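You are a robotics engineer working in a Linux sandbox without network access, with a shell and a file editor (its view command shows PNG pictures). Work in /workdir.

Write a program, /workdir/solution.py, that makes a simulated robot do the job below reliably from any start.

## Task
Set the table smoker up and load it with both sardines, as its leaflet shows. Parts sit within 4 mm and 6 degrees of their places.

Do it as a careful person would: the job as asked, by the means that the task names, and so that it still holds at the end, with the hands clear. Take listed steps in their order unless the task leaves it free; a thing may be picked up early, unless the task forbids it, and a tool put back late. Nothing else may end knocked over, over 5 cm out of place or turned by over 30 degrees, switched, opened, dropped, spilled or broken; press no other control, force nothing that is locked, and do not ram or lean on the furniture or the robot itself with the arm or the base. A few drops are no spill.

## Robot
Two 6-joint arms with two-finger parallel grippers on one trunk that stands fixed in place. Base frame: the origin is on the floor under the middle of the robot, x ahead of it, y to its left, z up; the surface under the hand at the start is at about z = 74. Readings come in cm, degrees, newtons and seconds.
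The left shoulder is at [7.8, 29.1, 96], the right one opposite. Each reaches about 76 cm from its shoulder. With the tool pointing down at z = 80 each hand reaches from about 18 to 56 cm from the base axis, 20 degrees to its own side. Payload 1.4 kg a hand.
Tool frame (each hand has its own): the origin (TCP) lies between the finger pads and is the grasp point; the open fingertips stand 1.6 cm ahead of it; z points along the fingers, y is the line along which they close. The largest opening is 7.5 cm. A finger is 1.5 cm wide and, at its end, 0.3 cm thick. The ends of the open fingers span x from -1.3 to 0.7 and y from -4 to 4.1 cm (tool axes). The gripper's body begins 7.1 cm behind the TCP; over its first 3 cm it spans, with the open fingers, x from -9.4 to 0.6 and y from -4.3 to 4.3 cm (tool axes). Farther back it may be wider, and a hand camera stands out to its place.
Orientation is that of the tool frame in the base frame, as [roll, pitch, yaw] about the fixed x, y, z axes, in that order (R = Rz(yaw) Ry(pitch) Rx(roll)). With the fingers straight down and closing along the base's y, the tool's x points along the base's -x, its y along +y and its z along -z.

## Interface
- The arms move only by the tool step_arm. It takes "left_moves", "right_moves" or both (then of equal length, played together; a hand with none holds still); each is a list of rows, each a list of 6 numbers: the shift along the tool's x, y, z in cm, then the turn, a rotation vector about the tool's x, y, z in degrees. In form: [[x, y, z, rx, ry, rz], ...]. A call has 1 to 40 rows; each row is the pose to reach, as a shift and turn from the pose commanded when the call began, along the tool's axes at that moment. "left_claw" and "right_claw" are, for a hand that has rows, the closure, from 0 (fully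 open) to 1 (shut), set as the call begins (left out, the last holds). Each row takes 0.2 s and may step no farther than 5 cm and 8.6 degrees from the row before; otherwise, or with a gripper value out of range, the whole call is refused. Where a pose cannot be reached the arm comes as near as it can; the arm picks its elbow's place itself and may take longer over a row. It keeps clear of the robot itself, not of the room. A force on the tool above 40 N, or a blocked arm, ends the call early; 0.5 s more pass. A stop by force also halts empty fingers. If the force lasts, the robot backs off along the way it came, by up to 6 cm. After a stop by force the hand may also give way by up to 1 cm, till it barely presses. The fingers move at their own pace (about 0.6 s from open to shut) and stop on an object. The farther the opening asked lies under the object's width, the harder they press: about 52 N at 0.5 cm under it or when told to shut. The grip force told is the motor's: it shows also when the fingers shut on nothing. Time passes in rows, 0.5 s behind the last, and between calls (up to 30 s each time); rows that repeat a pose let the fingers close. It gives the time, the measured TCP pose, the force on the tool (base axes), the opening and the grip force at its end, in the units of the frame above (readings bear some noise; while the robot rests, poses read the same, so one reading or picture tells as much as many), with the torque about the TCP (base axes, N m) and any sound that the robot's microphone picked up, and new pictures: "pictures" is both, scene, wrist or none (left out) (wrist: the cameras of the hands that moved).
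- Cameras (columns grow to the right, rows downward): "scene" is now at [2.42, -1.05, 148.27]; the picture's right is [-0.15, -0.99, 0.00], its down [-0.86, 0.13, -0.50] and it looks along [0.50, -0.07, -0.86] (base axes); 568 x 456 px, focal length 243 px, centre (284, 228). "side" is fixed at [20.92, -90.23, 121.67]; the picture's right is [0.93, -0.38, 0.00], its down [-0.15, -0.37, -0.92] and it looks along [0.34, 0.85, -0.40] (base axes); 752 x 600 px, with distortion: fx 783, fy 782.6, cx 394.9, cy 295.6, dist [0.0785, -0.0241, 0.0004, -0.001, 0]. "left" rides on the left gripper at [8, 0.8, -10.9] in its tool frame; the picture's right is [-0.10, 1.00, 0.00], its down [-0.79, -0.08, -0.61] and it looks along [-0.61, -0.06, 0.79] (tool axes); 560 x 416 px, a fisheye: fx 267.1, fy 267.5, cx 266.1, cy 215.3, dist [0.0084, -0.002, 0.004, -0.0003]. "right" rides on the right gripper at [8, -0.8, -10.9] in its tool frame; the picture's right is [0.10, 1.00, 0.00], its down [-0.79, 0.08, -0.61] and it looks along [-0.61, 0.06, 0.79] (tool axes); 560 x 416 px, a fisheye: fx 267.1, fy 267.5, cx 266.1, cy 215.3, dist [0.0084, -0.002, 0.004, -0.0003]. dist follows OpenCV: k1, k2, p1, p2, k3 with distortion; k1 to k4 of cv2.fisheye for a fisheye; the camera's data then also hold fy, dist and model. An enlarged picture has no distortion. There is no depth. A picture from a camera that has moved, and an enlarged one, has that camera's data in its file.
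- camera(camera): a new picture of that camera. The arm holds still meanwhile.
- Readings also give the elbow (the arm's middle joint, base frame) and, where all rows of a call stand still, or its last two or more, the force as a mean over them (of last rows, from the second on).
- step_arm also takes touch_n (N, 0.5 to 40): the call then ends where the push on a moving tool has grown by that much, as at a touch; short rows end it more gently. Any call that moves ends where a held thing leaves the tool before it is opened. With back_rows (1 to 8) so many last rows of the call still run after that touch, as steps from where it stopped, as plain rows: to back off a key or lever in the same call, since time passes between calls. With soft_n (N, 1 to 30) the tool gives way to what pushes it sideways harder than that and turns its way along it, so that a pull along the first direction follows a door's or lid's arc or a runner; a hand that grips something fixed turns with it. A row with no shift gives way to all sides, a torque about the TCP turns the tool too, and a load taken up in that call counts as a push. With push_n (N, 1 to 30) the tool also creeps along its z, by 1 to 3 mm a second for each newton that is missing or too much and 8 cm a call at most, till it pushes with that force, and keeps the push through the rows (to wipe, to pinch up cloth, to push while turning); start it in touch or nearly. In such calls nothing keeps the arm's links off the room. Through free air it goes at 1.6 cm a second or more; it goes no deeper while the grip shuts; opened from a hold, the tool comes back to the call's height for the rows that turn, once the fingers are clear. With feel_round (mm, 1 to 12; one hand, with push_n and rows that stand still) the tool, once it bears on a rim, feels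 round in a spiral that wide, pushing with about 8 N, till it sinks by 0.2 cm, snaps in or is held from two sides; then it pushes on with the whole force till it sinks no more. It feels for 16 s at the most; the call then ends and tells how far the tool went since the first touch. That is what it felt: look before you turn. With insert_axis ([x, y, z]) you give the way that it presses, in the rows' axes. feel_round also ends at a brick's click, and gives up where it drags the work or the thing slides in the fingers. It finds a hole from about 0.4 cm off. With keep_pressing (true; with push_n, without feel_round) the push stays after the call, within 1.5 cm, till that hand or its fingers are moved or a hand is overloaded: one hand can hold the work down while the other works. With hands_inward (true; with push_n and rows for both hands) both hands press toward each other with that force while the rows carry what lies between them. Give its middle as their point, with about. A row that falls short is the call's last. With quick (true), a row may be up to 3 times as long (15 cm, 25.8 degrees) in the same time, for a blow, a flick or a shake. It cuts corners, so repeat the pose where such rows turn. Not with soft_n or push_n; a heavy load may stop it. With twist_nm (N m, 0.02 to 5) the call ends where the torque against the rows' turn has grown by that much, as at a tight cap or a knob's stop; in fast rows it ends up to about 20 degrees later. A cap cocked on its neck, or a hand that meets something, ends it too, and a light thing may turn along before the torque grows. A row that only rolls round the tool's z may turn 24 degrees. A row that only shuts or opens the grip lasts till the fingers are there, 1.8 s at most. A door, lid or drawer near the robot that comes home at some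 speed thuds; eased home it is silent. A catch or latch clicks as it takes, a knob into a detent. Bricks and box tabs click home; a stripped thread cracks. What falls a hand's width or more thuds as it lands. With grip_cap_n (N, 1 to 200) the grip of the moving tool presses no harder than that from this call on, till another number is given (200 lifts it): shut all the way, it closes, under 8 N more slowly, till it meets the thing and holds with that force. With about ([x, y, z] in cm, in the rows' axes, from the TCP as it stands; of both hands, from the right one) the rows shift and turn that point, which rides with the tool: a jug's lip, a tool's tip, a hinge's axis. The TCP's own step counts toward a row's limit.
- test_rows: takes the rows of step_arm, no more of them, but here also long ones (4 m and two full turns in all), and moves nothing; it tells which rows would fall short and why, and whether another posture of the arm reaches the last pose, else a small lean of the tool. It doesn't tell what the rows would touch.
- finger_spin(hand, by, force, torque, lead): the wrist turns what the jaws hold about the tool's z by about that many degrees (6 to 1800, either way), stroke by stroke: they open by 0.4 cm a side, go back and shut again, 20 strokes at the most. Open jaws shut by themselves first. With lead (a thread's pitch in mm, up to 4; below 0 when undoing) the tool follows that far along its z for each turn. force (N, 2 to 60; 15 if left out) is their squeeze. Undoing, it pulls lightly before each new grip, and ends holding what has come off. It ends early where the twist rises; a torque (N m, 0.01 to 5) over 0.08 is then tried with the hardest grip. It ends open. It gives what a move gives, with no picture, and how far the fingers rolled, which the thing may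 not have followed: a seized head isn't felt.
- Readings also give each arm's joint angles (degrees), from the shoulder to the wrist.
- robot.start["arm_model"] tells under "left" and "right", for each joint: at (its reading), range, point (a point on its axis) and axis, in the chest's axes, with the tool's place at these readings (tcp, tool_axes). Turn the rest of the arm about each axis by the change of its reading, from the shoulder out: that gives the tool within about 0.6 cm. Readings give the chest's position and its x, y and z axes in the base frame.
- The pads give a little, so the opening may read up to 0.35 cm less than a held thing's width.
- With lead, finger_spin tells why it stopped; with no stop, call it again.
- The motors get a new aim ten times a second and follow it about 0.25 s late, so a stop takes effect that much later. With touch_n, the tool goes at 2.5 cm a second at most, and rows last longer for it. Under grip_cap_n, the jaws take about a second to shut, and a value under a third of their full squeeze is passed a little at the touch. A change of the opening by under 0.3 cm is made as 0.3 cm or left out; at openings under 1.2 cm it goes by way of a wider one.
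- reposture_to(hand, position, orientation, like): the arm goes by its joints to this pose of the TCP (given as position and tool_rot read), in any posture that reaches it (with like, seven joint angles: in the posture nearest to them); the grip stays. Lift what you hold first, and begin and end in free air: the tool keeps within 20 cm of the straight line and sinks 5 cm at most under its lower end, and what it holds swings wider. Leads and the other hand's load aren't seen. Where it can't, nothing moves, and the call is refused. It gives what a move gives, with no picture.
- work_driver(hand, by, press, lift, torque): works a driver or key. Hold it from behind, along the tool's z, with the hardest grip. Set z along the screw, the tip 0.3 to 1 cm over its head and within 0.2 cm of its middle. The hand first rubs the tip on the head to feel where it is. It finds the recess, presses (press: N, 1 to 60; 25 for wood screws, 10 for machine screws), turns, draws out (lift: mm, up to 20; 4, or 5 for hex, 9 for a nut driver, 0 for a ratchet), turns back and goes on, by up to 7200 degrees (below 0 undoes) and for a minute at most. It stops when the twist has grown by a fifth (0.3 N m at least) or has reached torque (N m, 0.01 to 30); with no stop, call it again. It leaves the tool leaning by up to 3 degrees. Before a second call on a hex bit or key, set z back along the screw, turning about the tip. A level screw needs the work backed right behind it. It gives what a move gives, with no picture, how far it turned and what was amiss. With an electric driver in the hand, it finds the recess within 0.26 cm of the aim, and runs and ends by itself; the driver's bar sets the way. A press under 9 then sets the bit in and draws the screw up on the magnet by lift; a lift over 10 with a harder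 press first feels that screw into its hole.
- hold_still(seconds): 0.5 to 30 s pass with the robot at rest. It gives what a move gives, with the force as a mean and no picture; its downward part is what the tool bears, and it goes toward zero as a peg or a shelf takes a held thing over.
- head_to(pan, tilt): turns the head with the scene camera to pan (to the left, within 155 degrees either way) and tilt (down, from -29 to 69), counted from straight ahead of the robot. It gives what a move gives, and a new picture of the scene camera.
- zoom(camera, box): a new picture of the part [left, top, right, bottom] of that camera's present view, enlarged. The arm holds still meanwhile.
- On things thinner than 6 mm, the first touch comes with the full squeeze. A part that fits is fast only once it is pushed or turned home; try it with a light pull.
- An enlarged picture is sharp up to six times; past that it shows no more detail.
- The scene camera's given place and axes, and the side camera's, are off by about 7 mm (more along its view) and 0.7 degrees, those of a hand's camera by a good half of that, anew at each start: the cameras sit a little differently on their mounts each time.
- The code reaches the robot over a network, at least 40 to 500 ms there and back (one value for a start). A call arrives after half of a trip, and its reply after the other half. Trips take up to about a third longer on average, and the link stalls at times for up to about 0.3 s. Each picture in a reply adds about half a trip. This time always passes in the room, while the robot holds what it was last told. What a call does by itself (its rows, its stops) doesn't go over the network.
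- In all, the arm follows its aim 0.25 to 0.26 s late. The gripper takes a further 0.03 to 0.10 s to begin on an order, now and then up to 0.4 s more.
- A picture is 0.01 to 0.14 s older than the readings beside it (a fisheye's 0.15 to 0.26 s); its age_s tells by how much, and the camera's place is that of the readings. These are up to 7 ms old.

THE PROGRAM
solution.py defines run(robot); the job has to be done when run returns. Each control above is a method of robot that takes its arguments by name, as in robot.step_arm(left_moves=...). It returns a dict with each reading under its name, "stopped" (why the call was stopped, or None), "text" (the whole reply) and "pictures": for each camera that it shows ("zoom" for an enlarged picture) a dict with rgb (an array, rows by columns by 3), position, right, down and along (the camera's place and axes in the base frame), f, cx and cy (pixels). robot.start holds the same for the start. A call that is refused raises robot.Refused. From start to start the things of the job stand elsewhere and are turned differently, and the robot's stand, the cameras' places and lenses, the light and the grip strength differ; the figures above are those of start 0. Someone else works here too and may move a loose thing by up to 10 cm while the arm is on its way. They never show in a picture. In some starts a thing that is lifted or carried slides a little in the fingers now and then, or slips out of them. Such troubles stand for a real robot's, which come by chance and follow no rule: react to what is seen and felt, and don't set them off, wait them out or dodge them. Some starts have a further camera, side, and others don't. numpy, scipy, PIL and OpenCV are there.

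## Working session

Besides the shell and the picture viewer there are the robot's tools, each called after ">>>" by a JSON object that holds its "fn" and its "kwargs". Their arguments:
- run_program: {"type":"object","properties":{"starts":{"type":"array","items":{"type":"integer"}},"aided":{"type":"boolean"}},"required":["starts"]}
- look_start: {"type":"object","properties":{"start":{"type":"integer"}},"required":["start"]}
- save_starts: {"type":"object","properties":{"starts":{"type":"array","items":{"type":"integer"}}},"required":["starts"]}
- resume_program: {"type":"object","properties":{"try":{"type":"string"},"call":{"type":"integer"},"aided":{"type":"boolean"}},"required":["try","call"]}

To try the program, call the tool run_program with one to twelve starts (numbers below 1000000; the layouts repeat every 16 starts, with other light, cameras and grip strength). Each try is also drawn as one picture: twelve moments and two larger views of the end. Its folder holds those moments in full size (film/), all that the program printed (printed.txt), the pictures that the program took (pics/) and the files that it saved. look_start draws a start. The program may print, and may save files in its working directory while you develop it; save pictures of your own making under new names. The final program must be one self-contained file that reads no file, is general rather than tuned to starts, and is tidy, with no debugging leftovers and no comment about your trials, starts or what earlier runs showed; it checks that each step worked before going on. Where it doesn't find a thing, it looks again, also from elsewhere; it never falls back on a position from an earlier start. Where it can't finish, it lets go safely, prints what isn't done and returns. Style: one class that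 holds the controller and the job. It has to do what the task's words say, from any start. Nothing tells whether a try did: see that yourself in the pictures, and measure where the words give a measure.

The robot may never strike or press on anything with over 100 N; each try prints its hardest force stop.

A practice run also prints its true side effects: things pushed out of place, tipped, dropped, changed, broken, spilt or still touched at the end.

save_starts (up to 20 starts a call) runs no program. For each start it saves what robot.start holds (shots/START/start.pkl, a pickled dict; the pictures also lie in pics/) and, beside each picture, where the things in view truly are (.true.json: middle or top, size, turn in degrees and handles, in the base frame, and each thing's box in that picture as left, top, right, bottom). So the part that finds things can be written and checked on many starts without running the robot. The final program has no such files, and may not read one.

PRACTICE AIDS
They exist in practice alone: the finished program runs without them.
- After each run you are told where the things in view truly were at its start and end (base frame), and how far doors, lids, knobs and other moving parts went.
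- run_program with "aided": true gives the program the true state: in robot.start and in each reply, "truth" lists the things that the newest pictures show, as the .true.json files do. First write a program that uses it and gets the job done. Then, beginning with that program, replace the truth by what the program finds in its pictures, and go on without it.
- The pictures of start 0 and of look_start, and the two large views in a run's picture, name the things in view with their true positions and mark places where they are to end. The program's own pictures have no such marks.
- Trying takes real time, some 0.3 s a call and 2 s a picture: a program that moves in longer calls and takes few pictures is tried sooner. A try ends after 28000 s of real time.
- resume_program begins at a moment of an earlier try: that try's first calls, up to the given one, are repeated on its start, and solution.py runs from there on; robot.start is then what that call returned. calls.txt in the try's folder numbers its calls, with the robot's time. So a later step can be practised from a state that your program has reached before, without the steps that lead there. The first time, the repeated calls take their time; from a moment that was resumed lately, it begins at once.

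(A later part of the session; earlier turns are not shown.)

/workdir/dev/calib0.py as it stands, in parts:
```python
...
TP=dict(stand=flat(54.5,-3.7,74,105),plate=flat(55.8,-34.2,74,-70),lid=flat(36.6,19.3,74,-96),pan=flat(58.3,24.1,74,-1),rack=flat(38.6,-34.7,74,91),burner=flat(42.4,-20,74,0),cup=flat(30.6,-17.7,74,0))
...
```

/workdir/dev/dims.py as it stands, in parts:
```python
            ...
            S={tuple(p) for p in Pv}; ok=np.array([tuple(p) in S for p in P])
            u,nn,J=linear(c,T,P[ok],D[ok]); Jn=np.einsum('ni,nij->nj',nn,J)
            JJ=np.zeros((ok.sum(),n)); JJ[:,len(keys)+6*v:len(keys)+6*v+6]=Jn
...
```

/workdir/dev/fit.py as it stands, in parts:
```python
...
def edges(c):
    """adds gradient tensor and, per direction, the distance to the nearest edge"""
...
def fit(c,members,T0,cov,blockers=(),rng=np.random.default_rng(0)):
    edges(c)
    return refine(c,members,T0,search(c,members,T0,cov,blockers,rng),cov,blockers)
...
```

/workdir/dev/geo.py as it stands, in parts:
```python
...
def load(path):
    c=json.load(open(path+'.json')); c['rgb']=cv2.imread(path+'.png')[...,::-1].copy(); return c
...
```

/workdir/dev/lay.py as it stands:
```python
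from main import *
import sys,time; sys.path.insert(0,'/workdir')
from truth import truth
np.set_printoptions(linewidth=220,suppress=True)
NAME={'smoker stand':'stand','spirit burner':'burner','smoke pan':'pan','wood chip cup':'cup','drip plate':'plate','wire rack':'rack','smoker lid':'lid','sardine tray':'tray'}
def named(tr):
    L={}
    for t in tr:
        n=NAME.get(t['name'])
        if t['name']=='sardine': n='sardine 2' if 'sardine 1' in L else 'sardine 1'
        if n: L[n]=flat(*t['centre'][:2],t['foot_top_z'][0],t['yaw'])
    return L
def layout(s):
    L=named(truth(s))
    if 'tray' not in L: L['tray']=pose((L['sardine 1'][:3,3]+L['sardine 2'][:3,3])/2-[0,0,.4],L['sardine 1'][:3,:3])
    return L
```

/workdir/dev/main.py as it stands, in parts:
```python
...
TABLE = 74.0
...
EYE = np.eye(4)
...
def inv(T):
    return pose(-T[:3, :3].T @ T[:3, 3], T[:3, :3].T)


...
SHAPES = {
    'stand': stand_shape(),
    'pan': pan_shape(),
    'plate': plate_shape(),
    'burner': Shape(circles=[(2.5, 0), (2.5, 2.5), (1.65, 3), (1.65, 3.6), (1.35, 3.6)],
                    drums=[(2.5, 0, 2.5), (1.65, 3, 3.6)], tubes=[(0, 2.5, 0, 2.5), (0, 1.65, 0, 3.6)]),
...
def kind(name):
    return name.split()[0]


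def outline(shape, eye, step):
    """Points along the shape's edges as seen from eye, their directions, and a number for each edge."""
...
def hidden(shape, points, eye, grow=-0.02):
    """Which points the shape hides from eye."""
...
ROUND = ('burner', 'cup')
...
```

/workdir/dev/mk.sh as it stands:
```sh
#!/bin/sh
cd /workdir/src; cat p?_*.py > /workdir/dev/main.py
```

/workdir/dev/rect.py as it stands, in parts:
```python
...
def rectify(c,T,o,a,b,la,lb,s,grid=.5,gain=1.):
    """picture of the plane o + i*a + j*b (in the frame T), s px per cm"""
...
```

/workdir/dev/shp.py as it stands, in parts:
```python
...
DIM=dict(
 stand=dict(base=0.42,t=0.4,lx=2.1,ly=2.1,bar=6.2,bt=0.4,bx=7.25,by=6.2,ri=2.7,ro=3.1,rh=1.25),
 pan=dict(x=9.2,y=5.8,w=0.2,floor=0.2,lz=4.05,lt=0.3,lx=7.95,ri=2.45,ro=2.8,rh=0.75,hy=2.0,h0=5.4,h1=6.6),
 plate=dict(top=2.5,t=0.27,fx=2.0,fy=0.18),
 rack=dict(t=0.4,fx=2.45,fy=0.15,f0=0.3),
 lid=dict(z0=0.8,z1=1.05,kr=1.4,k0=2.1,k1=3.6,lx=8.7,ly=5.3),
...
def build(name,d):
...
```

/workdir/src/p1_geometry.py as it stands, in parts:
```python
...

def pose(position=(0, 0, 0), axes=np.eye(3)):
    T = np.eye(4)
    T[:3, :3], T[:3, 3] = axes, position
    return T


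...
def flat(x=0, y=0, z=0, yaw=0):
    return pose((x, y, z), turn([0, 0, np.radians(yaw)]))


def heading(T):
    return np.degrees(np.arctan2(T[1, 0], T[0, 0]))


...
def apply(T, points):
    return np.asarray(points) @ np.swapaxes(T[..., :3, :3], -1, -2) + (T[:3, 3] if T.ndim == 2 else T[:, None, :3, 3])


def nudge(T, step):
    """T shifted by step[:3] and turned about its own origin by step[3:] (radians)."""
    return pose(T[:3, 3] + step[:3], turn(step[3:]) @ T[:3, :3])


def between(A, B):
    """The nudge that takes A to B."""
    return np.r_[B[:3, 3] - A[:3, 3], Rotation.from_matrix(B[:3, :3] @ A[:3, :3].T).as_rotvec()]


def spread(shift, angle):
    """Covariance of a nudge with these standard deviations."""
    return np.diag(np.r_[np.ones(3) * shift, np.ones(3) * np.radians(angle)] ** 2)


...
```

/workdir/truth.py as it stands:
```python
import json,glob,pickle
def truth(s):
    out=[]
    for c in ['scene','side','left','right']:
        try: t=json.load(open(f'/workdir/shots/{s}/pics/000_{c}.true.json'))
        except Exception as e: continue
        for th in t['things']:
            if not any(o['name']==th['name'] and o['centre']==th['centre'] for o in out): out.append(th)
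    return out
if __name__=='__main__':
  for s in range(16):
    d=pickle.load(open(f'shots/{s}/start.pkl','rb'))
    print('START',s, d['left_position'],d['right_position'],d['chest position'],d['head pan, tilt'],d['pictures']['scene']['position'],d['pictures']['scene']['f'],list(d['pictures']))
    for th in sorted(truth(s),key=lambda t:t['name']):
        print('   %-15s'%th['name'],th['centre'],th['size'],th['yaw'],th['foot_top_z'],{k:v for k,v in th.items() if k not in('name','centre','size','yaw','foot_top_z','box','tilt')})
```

View /workdir/v/a.png

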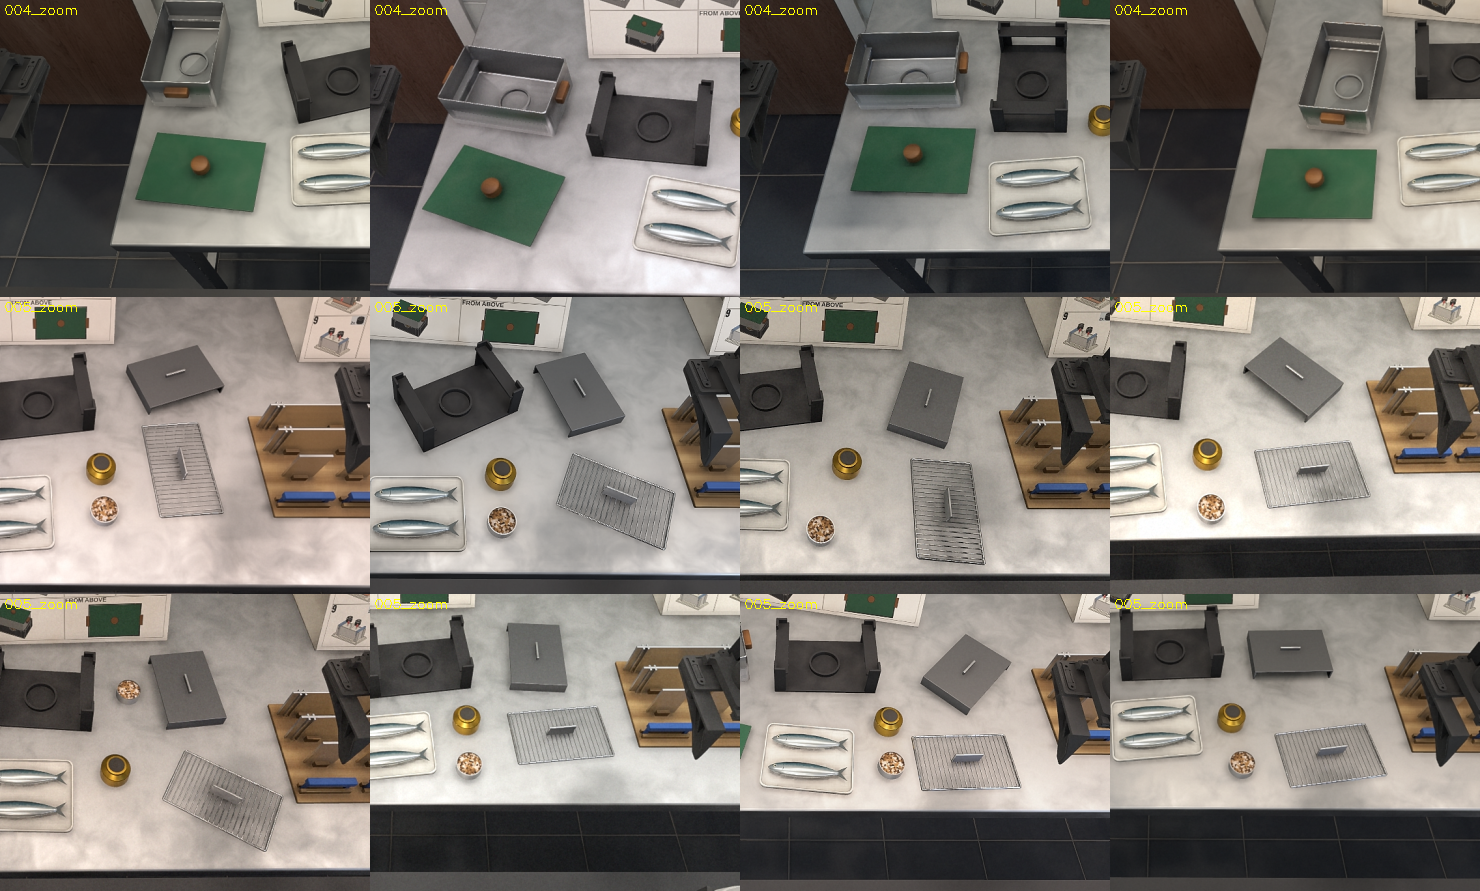

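```bash
cd /workdir/src; cat > p3_vision.py <<'E'


# ---------------------------------------------------------------- pictures

DIRECTIONS = 12
Match = namedtuple('Match', 'pose share count information pull')


def camera_pose(picture):
    u, _, v = np.linalg.svd(np.array([picture['right'], picture['down'], picture['along']], float).T)
    return pose(picture['position'], u @ v)


def project(picture, points):
    """Pixels of points given in the camera's frame."""
    if picture.get('model') == 'fisheye':
        r = np.hypot(points[..., 0], points[..., 1]) + 1e-9
        a = np.arctan2(r, points[..., 2])
        scale = a * np.polyval(np.r_[np.array(picture['dist'])[::-1], 1], a * a) / r
    else:
        scale = 1 / np.maximum(points[..., 2], 1e-3)
    focal = np.array([picture['f'], picture.get('fy', picture['f'])])
    return points[..., :2] * scale[..., None] * focal + [picture['cx'] - .5, picture['cy'] - .5]


def in_view(picture, points):
    pixels = project(picture, points)
    inside = ((pixels > 2) & (pixels < np.array(picture['rgb'].shape[1::-1]) - 3)).all(-1)
    return inside & (points[..., 2] > np.maximum(.56 * np.linalg.norm(points, axis=-1), 1))


def with_edges(picture):
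    """The picture with its gradient tensor and, for each direction, the distance to the nearest edge in quarter pixels."""
    light = cv2.GaussianBlur(np.log(picture['rgb'].astype(np.float32) + 30), (0, 0), .9)
    gx, gy = cv2.Scharr(light, -1, 1, 0) / 32, cv2.Scharr(light, -1, 0, 1) / 32
    xx, xy, yy = (gx * gx).mean(2), (gx * gy).mean(2), (gy * gy).mean(2)
    angle, strength = .5 * np.arctan2(2 * xy, xx - yy), np.sqrt(np.hypot(2 * xy, xx - yy))
    noise = max(.008, 3 * float(np.percentile(strength, 35)))
    x, y = np.meshgrid(*(np.arange(n, dtype=np.float32) for n in strength.shape[::-1]))
    ridge = strength > noise
    for side in (-1, 1):
        ridge &= strength >= cv2.remap(strength, x + side * np.cos(angle), y + side * np.sin(angle), cv2.INTER_LINEAR)
    nearest = []
    for k in range(DIRECTIONS):
        on = ridge & (np.cos(2 * (angle - k * np.pi / DIRECTIONS)) > np.cos(2.2 * np.pi / DIRECTIONS))
        on &= cv2.boxFilter(on.astype(np.uint8), -1, (5, 5), normalize=False) >= 4
        nearest.append(np.minimum(4 * cv2.distanceTransform((~on).astype(np.uint8), cv2.DIST_L2, 3), 255))
    return dict(picture, tensor=np.dstack([xx, xy, yy]), noise=noise, nearest=np.array(nearest, np.uint8))


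def seen_edges(picture, members, T, blockers, count):
    """Edge points of members, (shape, pose in a frame that is at T from the camera), which neither they nor
    blockers, (shape, pose from the camera, margin), hide; with their directions and edge numbers."""
    found = []
    blockers = list(blockers) + [(shape, T @ M, -.02) for shape, M in members]
    for index, (shape, M) in enumerate(members):
        points, ways, numbers = outline(shape, inv(T @ M)[:3, 3], .3)
        found.append((apply(M, points), ways @ M[:3, :3].T, numbers + 1000 * index))
    points, ways, numbers = (np.concatenate(column) for column in zip(*found))
    keep = np.flatnonzero(in_view(picture, apply(T, points)))
    for shape, B, margin in blockers:
        keep = keep[~hidden(shape, apply(inv(B) @ T, points[keep]), inv(B)[:3, 3], margin)]
    keep = keep[np.linspace(0, len(keep) - 1, min(count, len(keep))).astype(int)]
    return points[keep], ways[keep], numbers[keep]


def linearised(picture, T, points, ways):
    """Pixels of edge points, the edges' normals there, and how the pixels move with a nudge of T."""
    placed = apply(T, points)
    pixels = project(picture, placed)
    slope = np.stack([project(picture, placed + step) - pixels for step in np.eye(3) * 1e-3], -1) * 1e3
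    along = (slope @ (ways @ T[:3, :3].T)[..., None])[..., 0]
    along /= np.linalg.norm(along, axis=1)[:, None] + 1e-9
    return pixels, np.c_[-along[:, 1], along[:, 0]], np.concatenate([slope, np.cross((placed - T[:3, 3])[:, None], slope)], -1)


def direction_bins(normals):
    return np.round(np.arctan2(normals[:, 1], normals[:, 0]) / np.pi * DIRECTIONS).astype(int) % DIRECTIONS


def search(picture, members, T0, covariance, blockers, tries=1200):
    """The pose near T0 whose edges lie closest to the picture's, by an annealed random search."""
    random = np.random.default_rng(0)
    root = np.linalg.cholesky(covariance + 1e-10 * np.eye(6))
    height, width = picture['rgb'].shape[:2]
    best, pool, blur = np.zeros(6), None, None
    while True:
        T = nudge(T0, root @ best)
        points, ways, _ = seen_edges(picture, members, T, blockers, 200)
        if len(points) < 12:
            return T
        pixels, normals, slope = linearised(picture, T, points, ways)
        slope = slope @ root
        across = np.einsum('ni,nij->nj', normals, slope)
        stiffness = across.T @ across / len(points)
        if pool is None:
            if np.trace(stiffness) < .7:
                return T
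            blur = float(np.clip(np.sqrt(np.trace(stiffness)) / 3, 1.5, 9))
            pool = np.vstack([best, 1.3 * random.standard_normal((2 * tries, 6))])
        else:
            steps = random.standard_normal((tries, 6)) @ np.linalg.cholesky(np.linalg.inv(2 * np.eye(6) + stiffness / blur ** 2)).T
            pool = np.vstack([pool, pool[(random.random(tries) ** 2 * len(pool)).astype(int)] + steps * random.uniform(.3, 1.2, (tries, 1))])
        x, y = (np.clip(pixels[:, i] + (pool - best) @ slope[:, i].T + .5, 0, size - 1).astype(int) for i, size in enumerate((width, height)))
        gain = 1 / (1 + (np.arange(256) / 4 / blur) ** 2)
        score = gain[picture['nearest'].ravel()[(direction_bins(normals) * height + y) * width + x]].mean(1)
        pool = pool[np.argsort(.004 * (pool ** 2).sum(1) - score)[:60]]
        best = pool[0]
        if blur < 1.1:
            return nudge(T0, root @ best)
        blur *= .72


def edge_offsets(picture, pixels, normals, reach):
    """How far along its normal each point is from an edge of the picture (99 for none), and that edge's weight."""
    steps = np.arange(-reach - .5, reach + .6, .5)
    places = (pixels[:, None] + steps[:, None] * normals[:, None]).astype(np.float32)
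    xx, xy, yy = np.moveaxis(cv2.remap(picture['tensor'], places[..., 0], places[..., 1], cv2.INTER_LINEAR), -1, 0)
    nx, ny = normals[:, :1], normals[:, 1:]
    across = xx * nx * nx + 2 * xy * nx * ny + yy * ny * ny
    profile = cv2.GaussianBlur(np.sqrt(np.maximum(across - 4 * (xx + yy - across), 0)).astype(np.float32), (5, 1), .9)
    before, here, after = profile[:, :-2], profile[:, 1:-1], profile[:, 2:]
    peak = (here >= before) & (here > after) & (here > .8 * picture['noise'])
    offset = steps[1:-1] + .25 * (before - after) / np.minimum(before - 2 * here + after, -1e-9)
    weight = here / (here + 2 * picture['noise'])
    chosen = np.arange(len(pixels)), np.where(peak, weight / (1 + (2 * offset / reach) ** 2), 0).argmax(1)
    return np.where(peak[chosen], offset[chosen], 99.), weight[chosen] * peak[chosen]


def match(picture, members, T0, covariance, blockers=()):
    """Fits members, expected at T0 from the camera, to the picture's edges. Gives the pose, the share of their edge points
    that met an edge, and the picture's evidence on the nudge from T0 as an information matrix and vector."""
    T = search(picture, members, T0, covariance, blockers)
    prior = np.linalg.inv(covariance + 1e-10 * np.eye(6))
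    for turn_number, reach in enumerate((3, 3, 2.5, 2.5, 2, 2)):
        if turn_number % 3 == 0:
            points, ways, numbers = seen_edges(picture, members, T, blockers, 600)
        if len(points) < 12:
            return Match(T0, 0., 0, np.zeros((6, 6)), np.zeros(6))
        pixels, normals, slope = linearised(picture, T, points, ways)
        across = np.einsum('ni,nij->nj', normals, slope)
        offset, weight = edge_offsets(picture, pixels, normals, reach)
        variance = .3 ** 2 + (.03 * np.linalg.norm(across[:, :3], axis=1)) ** 2
        _, edge, size = np.unique(numbers, return_inverse=True, return_counts=True)
        weighted = across.T * weight / variance / (1 + offset ** 2 / (4 * variance)) ** 2 / (2 + size[edge] / 4)
        information, pull = weighted @ across, weighted @ (offset + across @ between(T0, T))
        T = nudge(T0, np.linalg.solve(information + prior, pull))
    return Match(T, float(np.mean(np.abs(offset) < 1.5)), len(points), information, pull)


def turned(covariance, T):
    """A nudge's covariance in the axes that T leads to."""
    axes = np.kron(np.eye(2), T[:3, :3])
    return axes @ covariance @ axes.T


def from_above(picture, camera, region):
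    """The picture as its camera would take it looking straight down, cut to a region (x0, x1, y0, y1) of the table."""
    x0, x1, y0, y1 = region
    above, scale = pose(camera[:3, 3], np.diag([1., -1, -1])), 9
    view = dict(f=scale * (camera[2, 3] - TABLE), cx=scale * (camera[0, 3] - x0), cy=scale * (y1 - camera[1, 3]))
    x, y = np.meshgrid(np.arange(x0, x1, 1 / scale) + .5 / scale, np.arange(y1, y0, -1 / scale) - .5 / scale)
    pixels = project(picture, apply(inv(camera), np.dstack([x, y, np.full_like(x, TABLE)]))).astype(np.float32)
    rgb = cv2.remap(picture['rgb'], pixels[..., 0], pixels[..., 1], cv2.INTER_LINEAR, borderMode=cv2.BORDER_REFLECT)
    return with_edges(dict(view, rgb=rgb)), above


def candidates(view, above, region, what, level, count):
    """The likeliest places for a part lying flat at that level, in a view from above."""
    step = .4 if what in ROUND or what == 'sardine' else .8
    xs, ys = np.arange(region[0], region[1], step), np.arange(region[2], region[3], step)
    yaws = [0] if what in ROUND else range(0, 360 if what == 'sardine' else 180, 5)
    gain = (1 / (1 + (np.arange(256) / 4 / (5 * step)) ** 2)).astype(np.float32)
    gains = gain[np.pad(view['nearest'], ((0, 0), (1, 1), (1, 1)), constant_values=255)]
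    scores = np.zeros((len(yaws), len(ys), len(xs)), np.float32)
    for score, yaw in zip(scores, yaws):
        T = inv(above) @ flat(xs.mean(), ys.mean(), level, yaw)
        points, ways, _ = seen_edges(view, [(SHAPES[what], EYE)], T, (), 100)
        pixels, normals, slope = linearised(view, T, points, ways)
        for (u, v), k, scale in zip(pixels + 1.5, direction_bins(normals), slope[:, 0, 0]):
            rows = np.clip(v - scale * (ys - ys.mean()), 0, gains.shape[1] - 1).astype(int)
            columns = np.clip(u + scale * (xs - xs.mean()), 0, gains.shape[2] - 1).astype(int)
            score += gains[k][rows][:, columns]
    places = []
    for _ in range(count):
        k, j, i = np.unravel_index(scores.argmax(), scores.shape)
        places.append(flat(xs[i], ys[j], level, yaws[k]))
        alike = np.abs((np.array(yaws) - yaws[k] + 180) % 360 - 180) < 100
        scores[np.ix_(alike | (what != 'sardine'), np.abs(ys - ys[j]) < 2.5, np.abs(xs - xs[i]) < 2.5)] = 0
    return places
E
/workdir/dev/mk.sh; cd /workdir/dev; cat > det1.py <<'E'
from lay import *
import pickle
for s in map(int,sys.argv[1:]):
    log=pickle.load(open(f'/workdir/runs/007_start{s}/log.pkl','rb')); L=layout(s%16); t=time.time()
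    res={}
    for l,reg in zip([l for l in log if l['tag']=='over'],((19,74,-8,46),(19,74,-48,8))):
        c=with_edges(l['pictures']['zoom']); C=camera_pose(c); v,A=from_above(c,C,reg)
        for k in SHAPES:
            for rank,T in enumerate(candidates(v,A,reg,k,TABLE+.4*(k=='sardine'),4)):
                m=match(c,[(SHAPES[k],EYE)],inv(C)@T,turned(spread((.5,.5,.5),(.5,.5,3*(k not in ROUND))),inv(C)))
                W=C@m.pose; err=min(np.linalg.norm(W[:2,3]-L[n][:2,3])+(abs((heading(W)-heading(L[n])+180)%360-180)/10 if k=='sardine' else 0) for n in L if kind(n)==k)
                res.setdefault(k,[]).append((err<3,m.share,rank,m.count,W))
    txt=''
    for k,r in res.items():
        good=sorted([x for x in r if x[0]],key=lambda x:-x[1]); bad=max([x for x in r if not x[0]],key=lambda x:x[1])
        txt+=' %s %s/%.2f(%.0f,%.0f)'%(k[:3],'%.2f#%d'%good[0][1:3] if good else 'NONE',bad[1],*bad[4][:2,3])
    print(s,txt,'%.0fs'%(time.time()-t),flush=True)
E
export OMP_NUM_THREADS=1; (python3 det1.py 16 17 18 19 20 21 > /tmp/a.txt 2>&1 &  python3 det1.py 22 23 24 25 26 27 > /tmp/b.txt 2>&1; wait); cat /tmp/a.txt /tmp/b.txt
```

```text
16  sta 0.72#0/0.41(59,23) pan 0.79#0/0.36(32,-2) pla 0.93#0/0.77(38,-36) bur 0.94#0/0.56(31,-19) cup 0.86#0/0.72(59,23) rac 0.61#0/0.72(39,-4) lid 1.00#1/0.71(58,23) tra 0.84#0/0.75(57,-37) sar 0.92#1/0.65(40,-2) 8s
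17  sta 0.76#0/0.33(39,-23) pan 0.72#0/0.34(36,-24) pla 0.94#0/0.68(37,-21) bur 0.96#0/0.49(29,-8) cup 0.82#1/0.78(37,-8) rac 0.74#0/0.52(30,8) lid 0.99#0/0.72(50,29) tra 0.96#0/0.71(57,-24) sar 0.83#0/0.64(65,-1) 9s
18  sta 0.79#2/0.45(29,2) pan 0.79#0/0.33(29,-30) pla 0.94#0/0.70(31,-31) bur 0.94#0/0.52(44,22) cup 0.91#0/0.68(50,-6) rac 0.74#0/0.54(28,2) lid 1.00#0/0.73(45,23) tra 1.00#3/0.73(53,-29) sar 0.88#0/0.70(32,3) 8s
19  sta 0.78#0/0.34(51,32) pan 0.78#0/0.36(52,34) pla 0.94#1/0.67(28,-1) bur 0.91#0/0.44(55,-15) cup 0.80#0/0.64(45,5) rac 0.68#2/0.66(30,-2) lid 0.99#0/0.69(68,-12) tra 0.98#3/0.78(56,36) sar 0.79#1/0.65(27,1) 9s
20  sta 0.74#0/0.33(56,27) pan 0.74#0/0.48(55,4) pla 0.93#0/0.66(33,-28) bur 0.93#0/0.49(31,-11) cup 0.88#0/0.60(47,-9) rac 0.74#0/0.59(35,2) lid 0.98#0/0.66(61,28) tra 1.00#0/0.81(61,-25) sar 0.90#0/0.89(30,4) 9s
21  sta 0.79#0/0.38(49,30) pan 0.72#0/0.32(29,-24) pla 0.96#0/0.68(30,-25) bur 0.96#0/0.48(26,-5) cup 0.82#0/0.66(38,-9) rac 0.69#0/0.58(32,10) lid 1.00#0/0.70(53,31) tra 0.97#0/0.71(53,30) sar 0.85#1/0.59(30,11) 10s
22  sta 0.75#0/0.33(56,30) pan 0.78#0/0.37(31,9) pla 0.94#0/0.68(36,-25) bur 0.93#2/0.37(30,-7) cup 0.86#0/0.70(39,-7) rac 0.76#0/0.56(37,8) lid 0.99#0/0.66(54,6) tra 0.98#0/0.79(57,-25) sar 0.87#0/0.66(38,10) 9s
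23  sta 0.74#0/0.41(53,15) pan 0.79#0/0.42(51,15) pla 0.94#0/0.70(36,-4) bur 0.92#0/0.52(52,14) cup 0.86#0/0.80(53,14) rac 0.73#0/0.64(36,-4) lid 0.99#0/0.72(53,15) tra 0.93#0/0.75(57,-39) sar 0.91#0/0.68(35,-3) 9s
24  sta 0.72#2/0.39(53,26) pan 0.72#0/0.33(52,2) pla 0.94#0/0.68(30,-28) bur 0.95#0/0.45(51,-13) cup 0.74#1/0.70(36,-10) rac 0.68#0/0.52(33,5) lid 0.99#0/0.67(32,7) tra 0.91#0/0.74(53,-25) sar 0.88#0/0.64(29,6) 9s
25  sta 0.78#0/0.38(41,6) pan 0.74#0/0.34(38,4) pla 0.94#0/0.78(25,-2) bur 0.95#2/0.45(45,-25) cup 0.84#0/0.72(46,-7) rac 0.73#0/0.58(43,6) lid 0.95#0/0.63(63,31) tra 0.94#0/0.63(64,29) sar 0.84#0/0.70(45,6) 9s
26  sta 0.73#0/0.34(35,-32) pan 0.79#0/0.37(53,18) pla 0.95#0/0.65(37,-30) bur 0.91#0/0.48(36,-16) cup 0.90#0/0.64(45,-17) rac 0.79#0/0.69(40,-3) lid 0.99#0/0.74(65,20) tra 0.94#3/0.73(58,-6) sar 0.90#0/0.73(36,-1) 9s
27  sta 0.79#3/0.40(54,24) pan 0.73#0/0.34(49,23) pla 0.94#0/0.70(43,2) bur 0.93#0/0.44(37,-13) cup 0.88#0/0.60(46,-12) rac 0.73#0/0.75(46,3) lid 0.98#0/0.66(44,4) tra 0.89#0/0.74(62,-25) sar 0.90#0/0.72(42,3) 10s
```

```bash
cd /workdir/dev; cat > rk.py <<'E'
from rect import *
from calib0 import TP
import pickle,sys
log=pickle.load(open('/workdir/runs/003_start0/log.pkl','rb')); loc={l[0]:l for l in pickle.load(open('loc0.pkl','rb'))}
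ims=[]
for i in(25,27):
    c=log[i+1]['pictures']['zoom']; T=inv(loc[i][2])@TP['rack']; T=fit(c,[(build('rack',DIM['rack']),np.eye(4))],T,spread(.1,.3))['T']; print(inv(T)[:3,3].round(1),c['f'])
    ims.append(rectify(c,T,(0,0,.25),(1,0,0),(0,1,0),(-9.5,9.5),(-6,6),40,grid=1))
cv2.imwrite('../v/a.png',np.hstack(ims))
E
python3 rk.py
```

```text
[ 1.4  7.6 23.8] 426.9
[-8.9  3.9 19.1] 324.0
```

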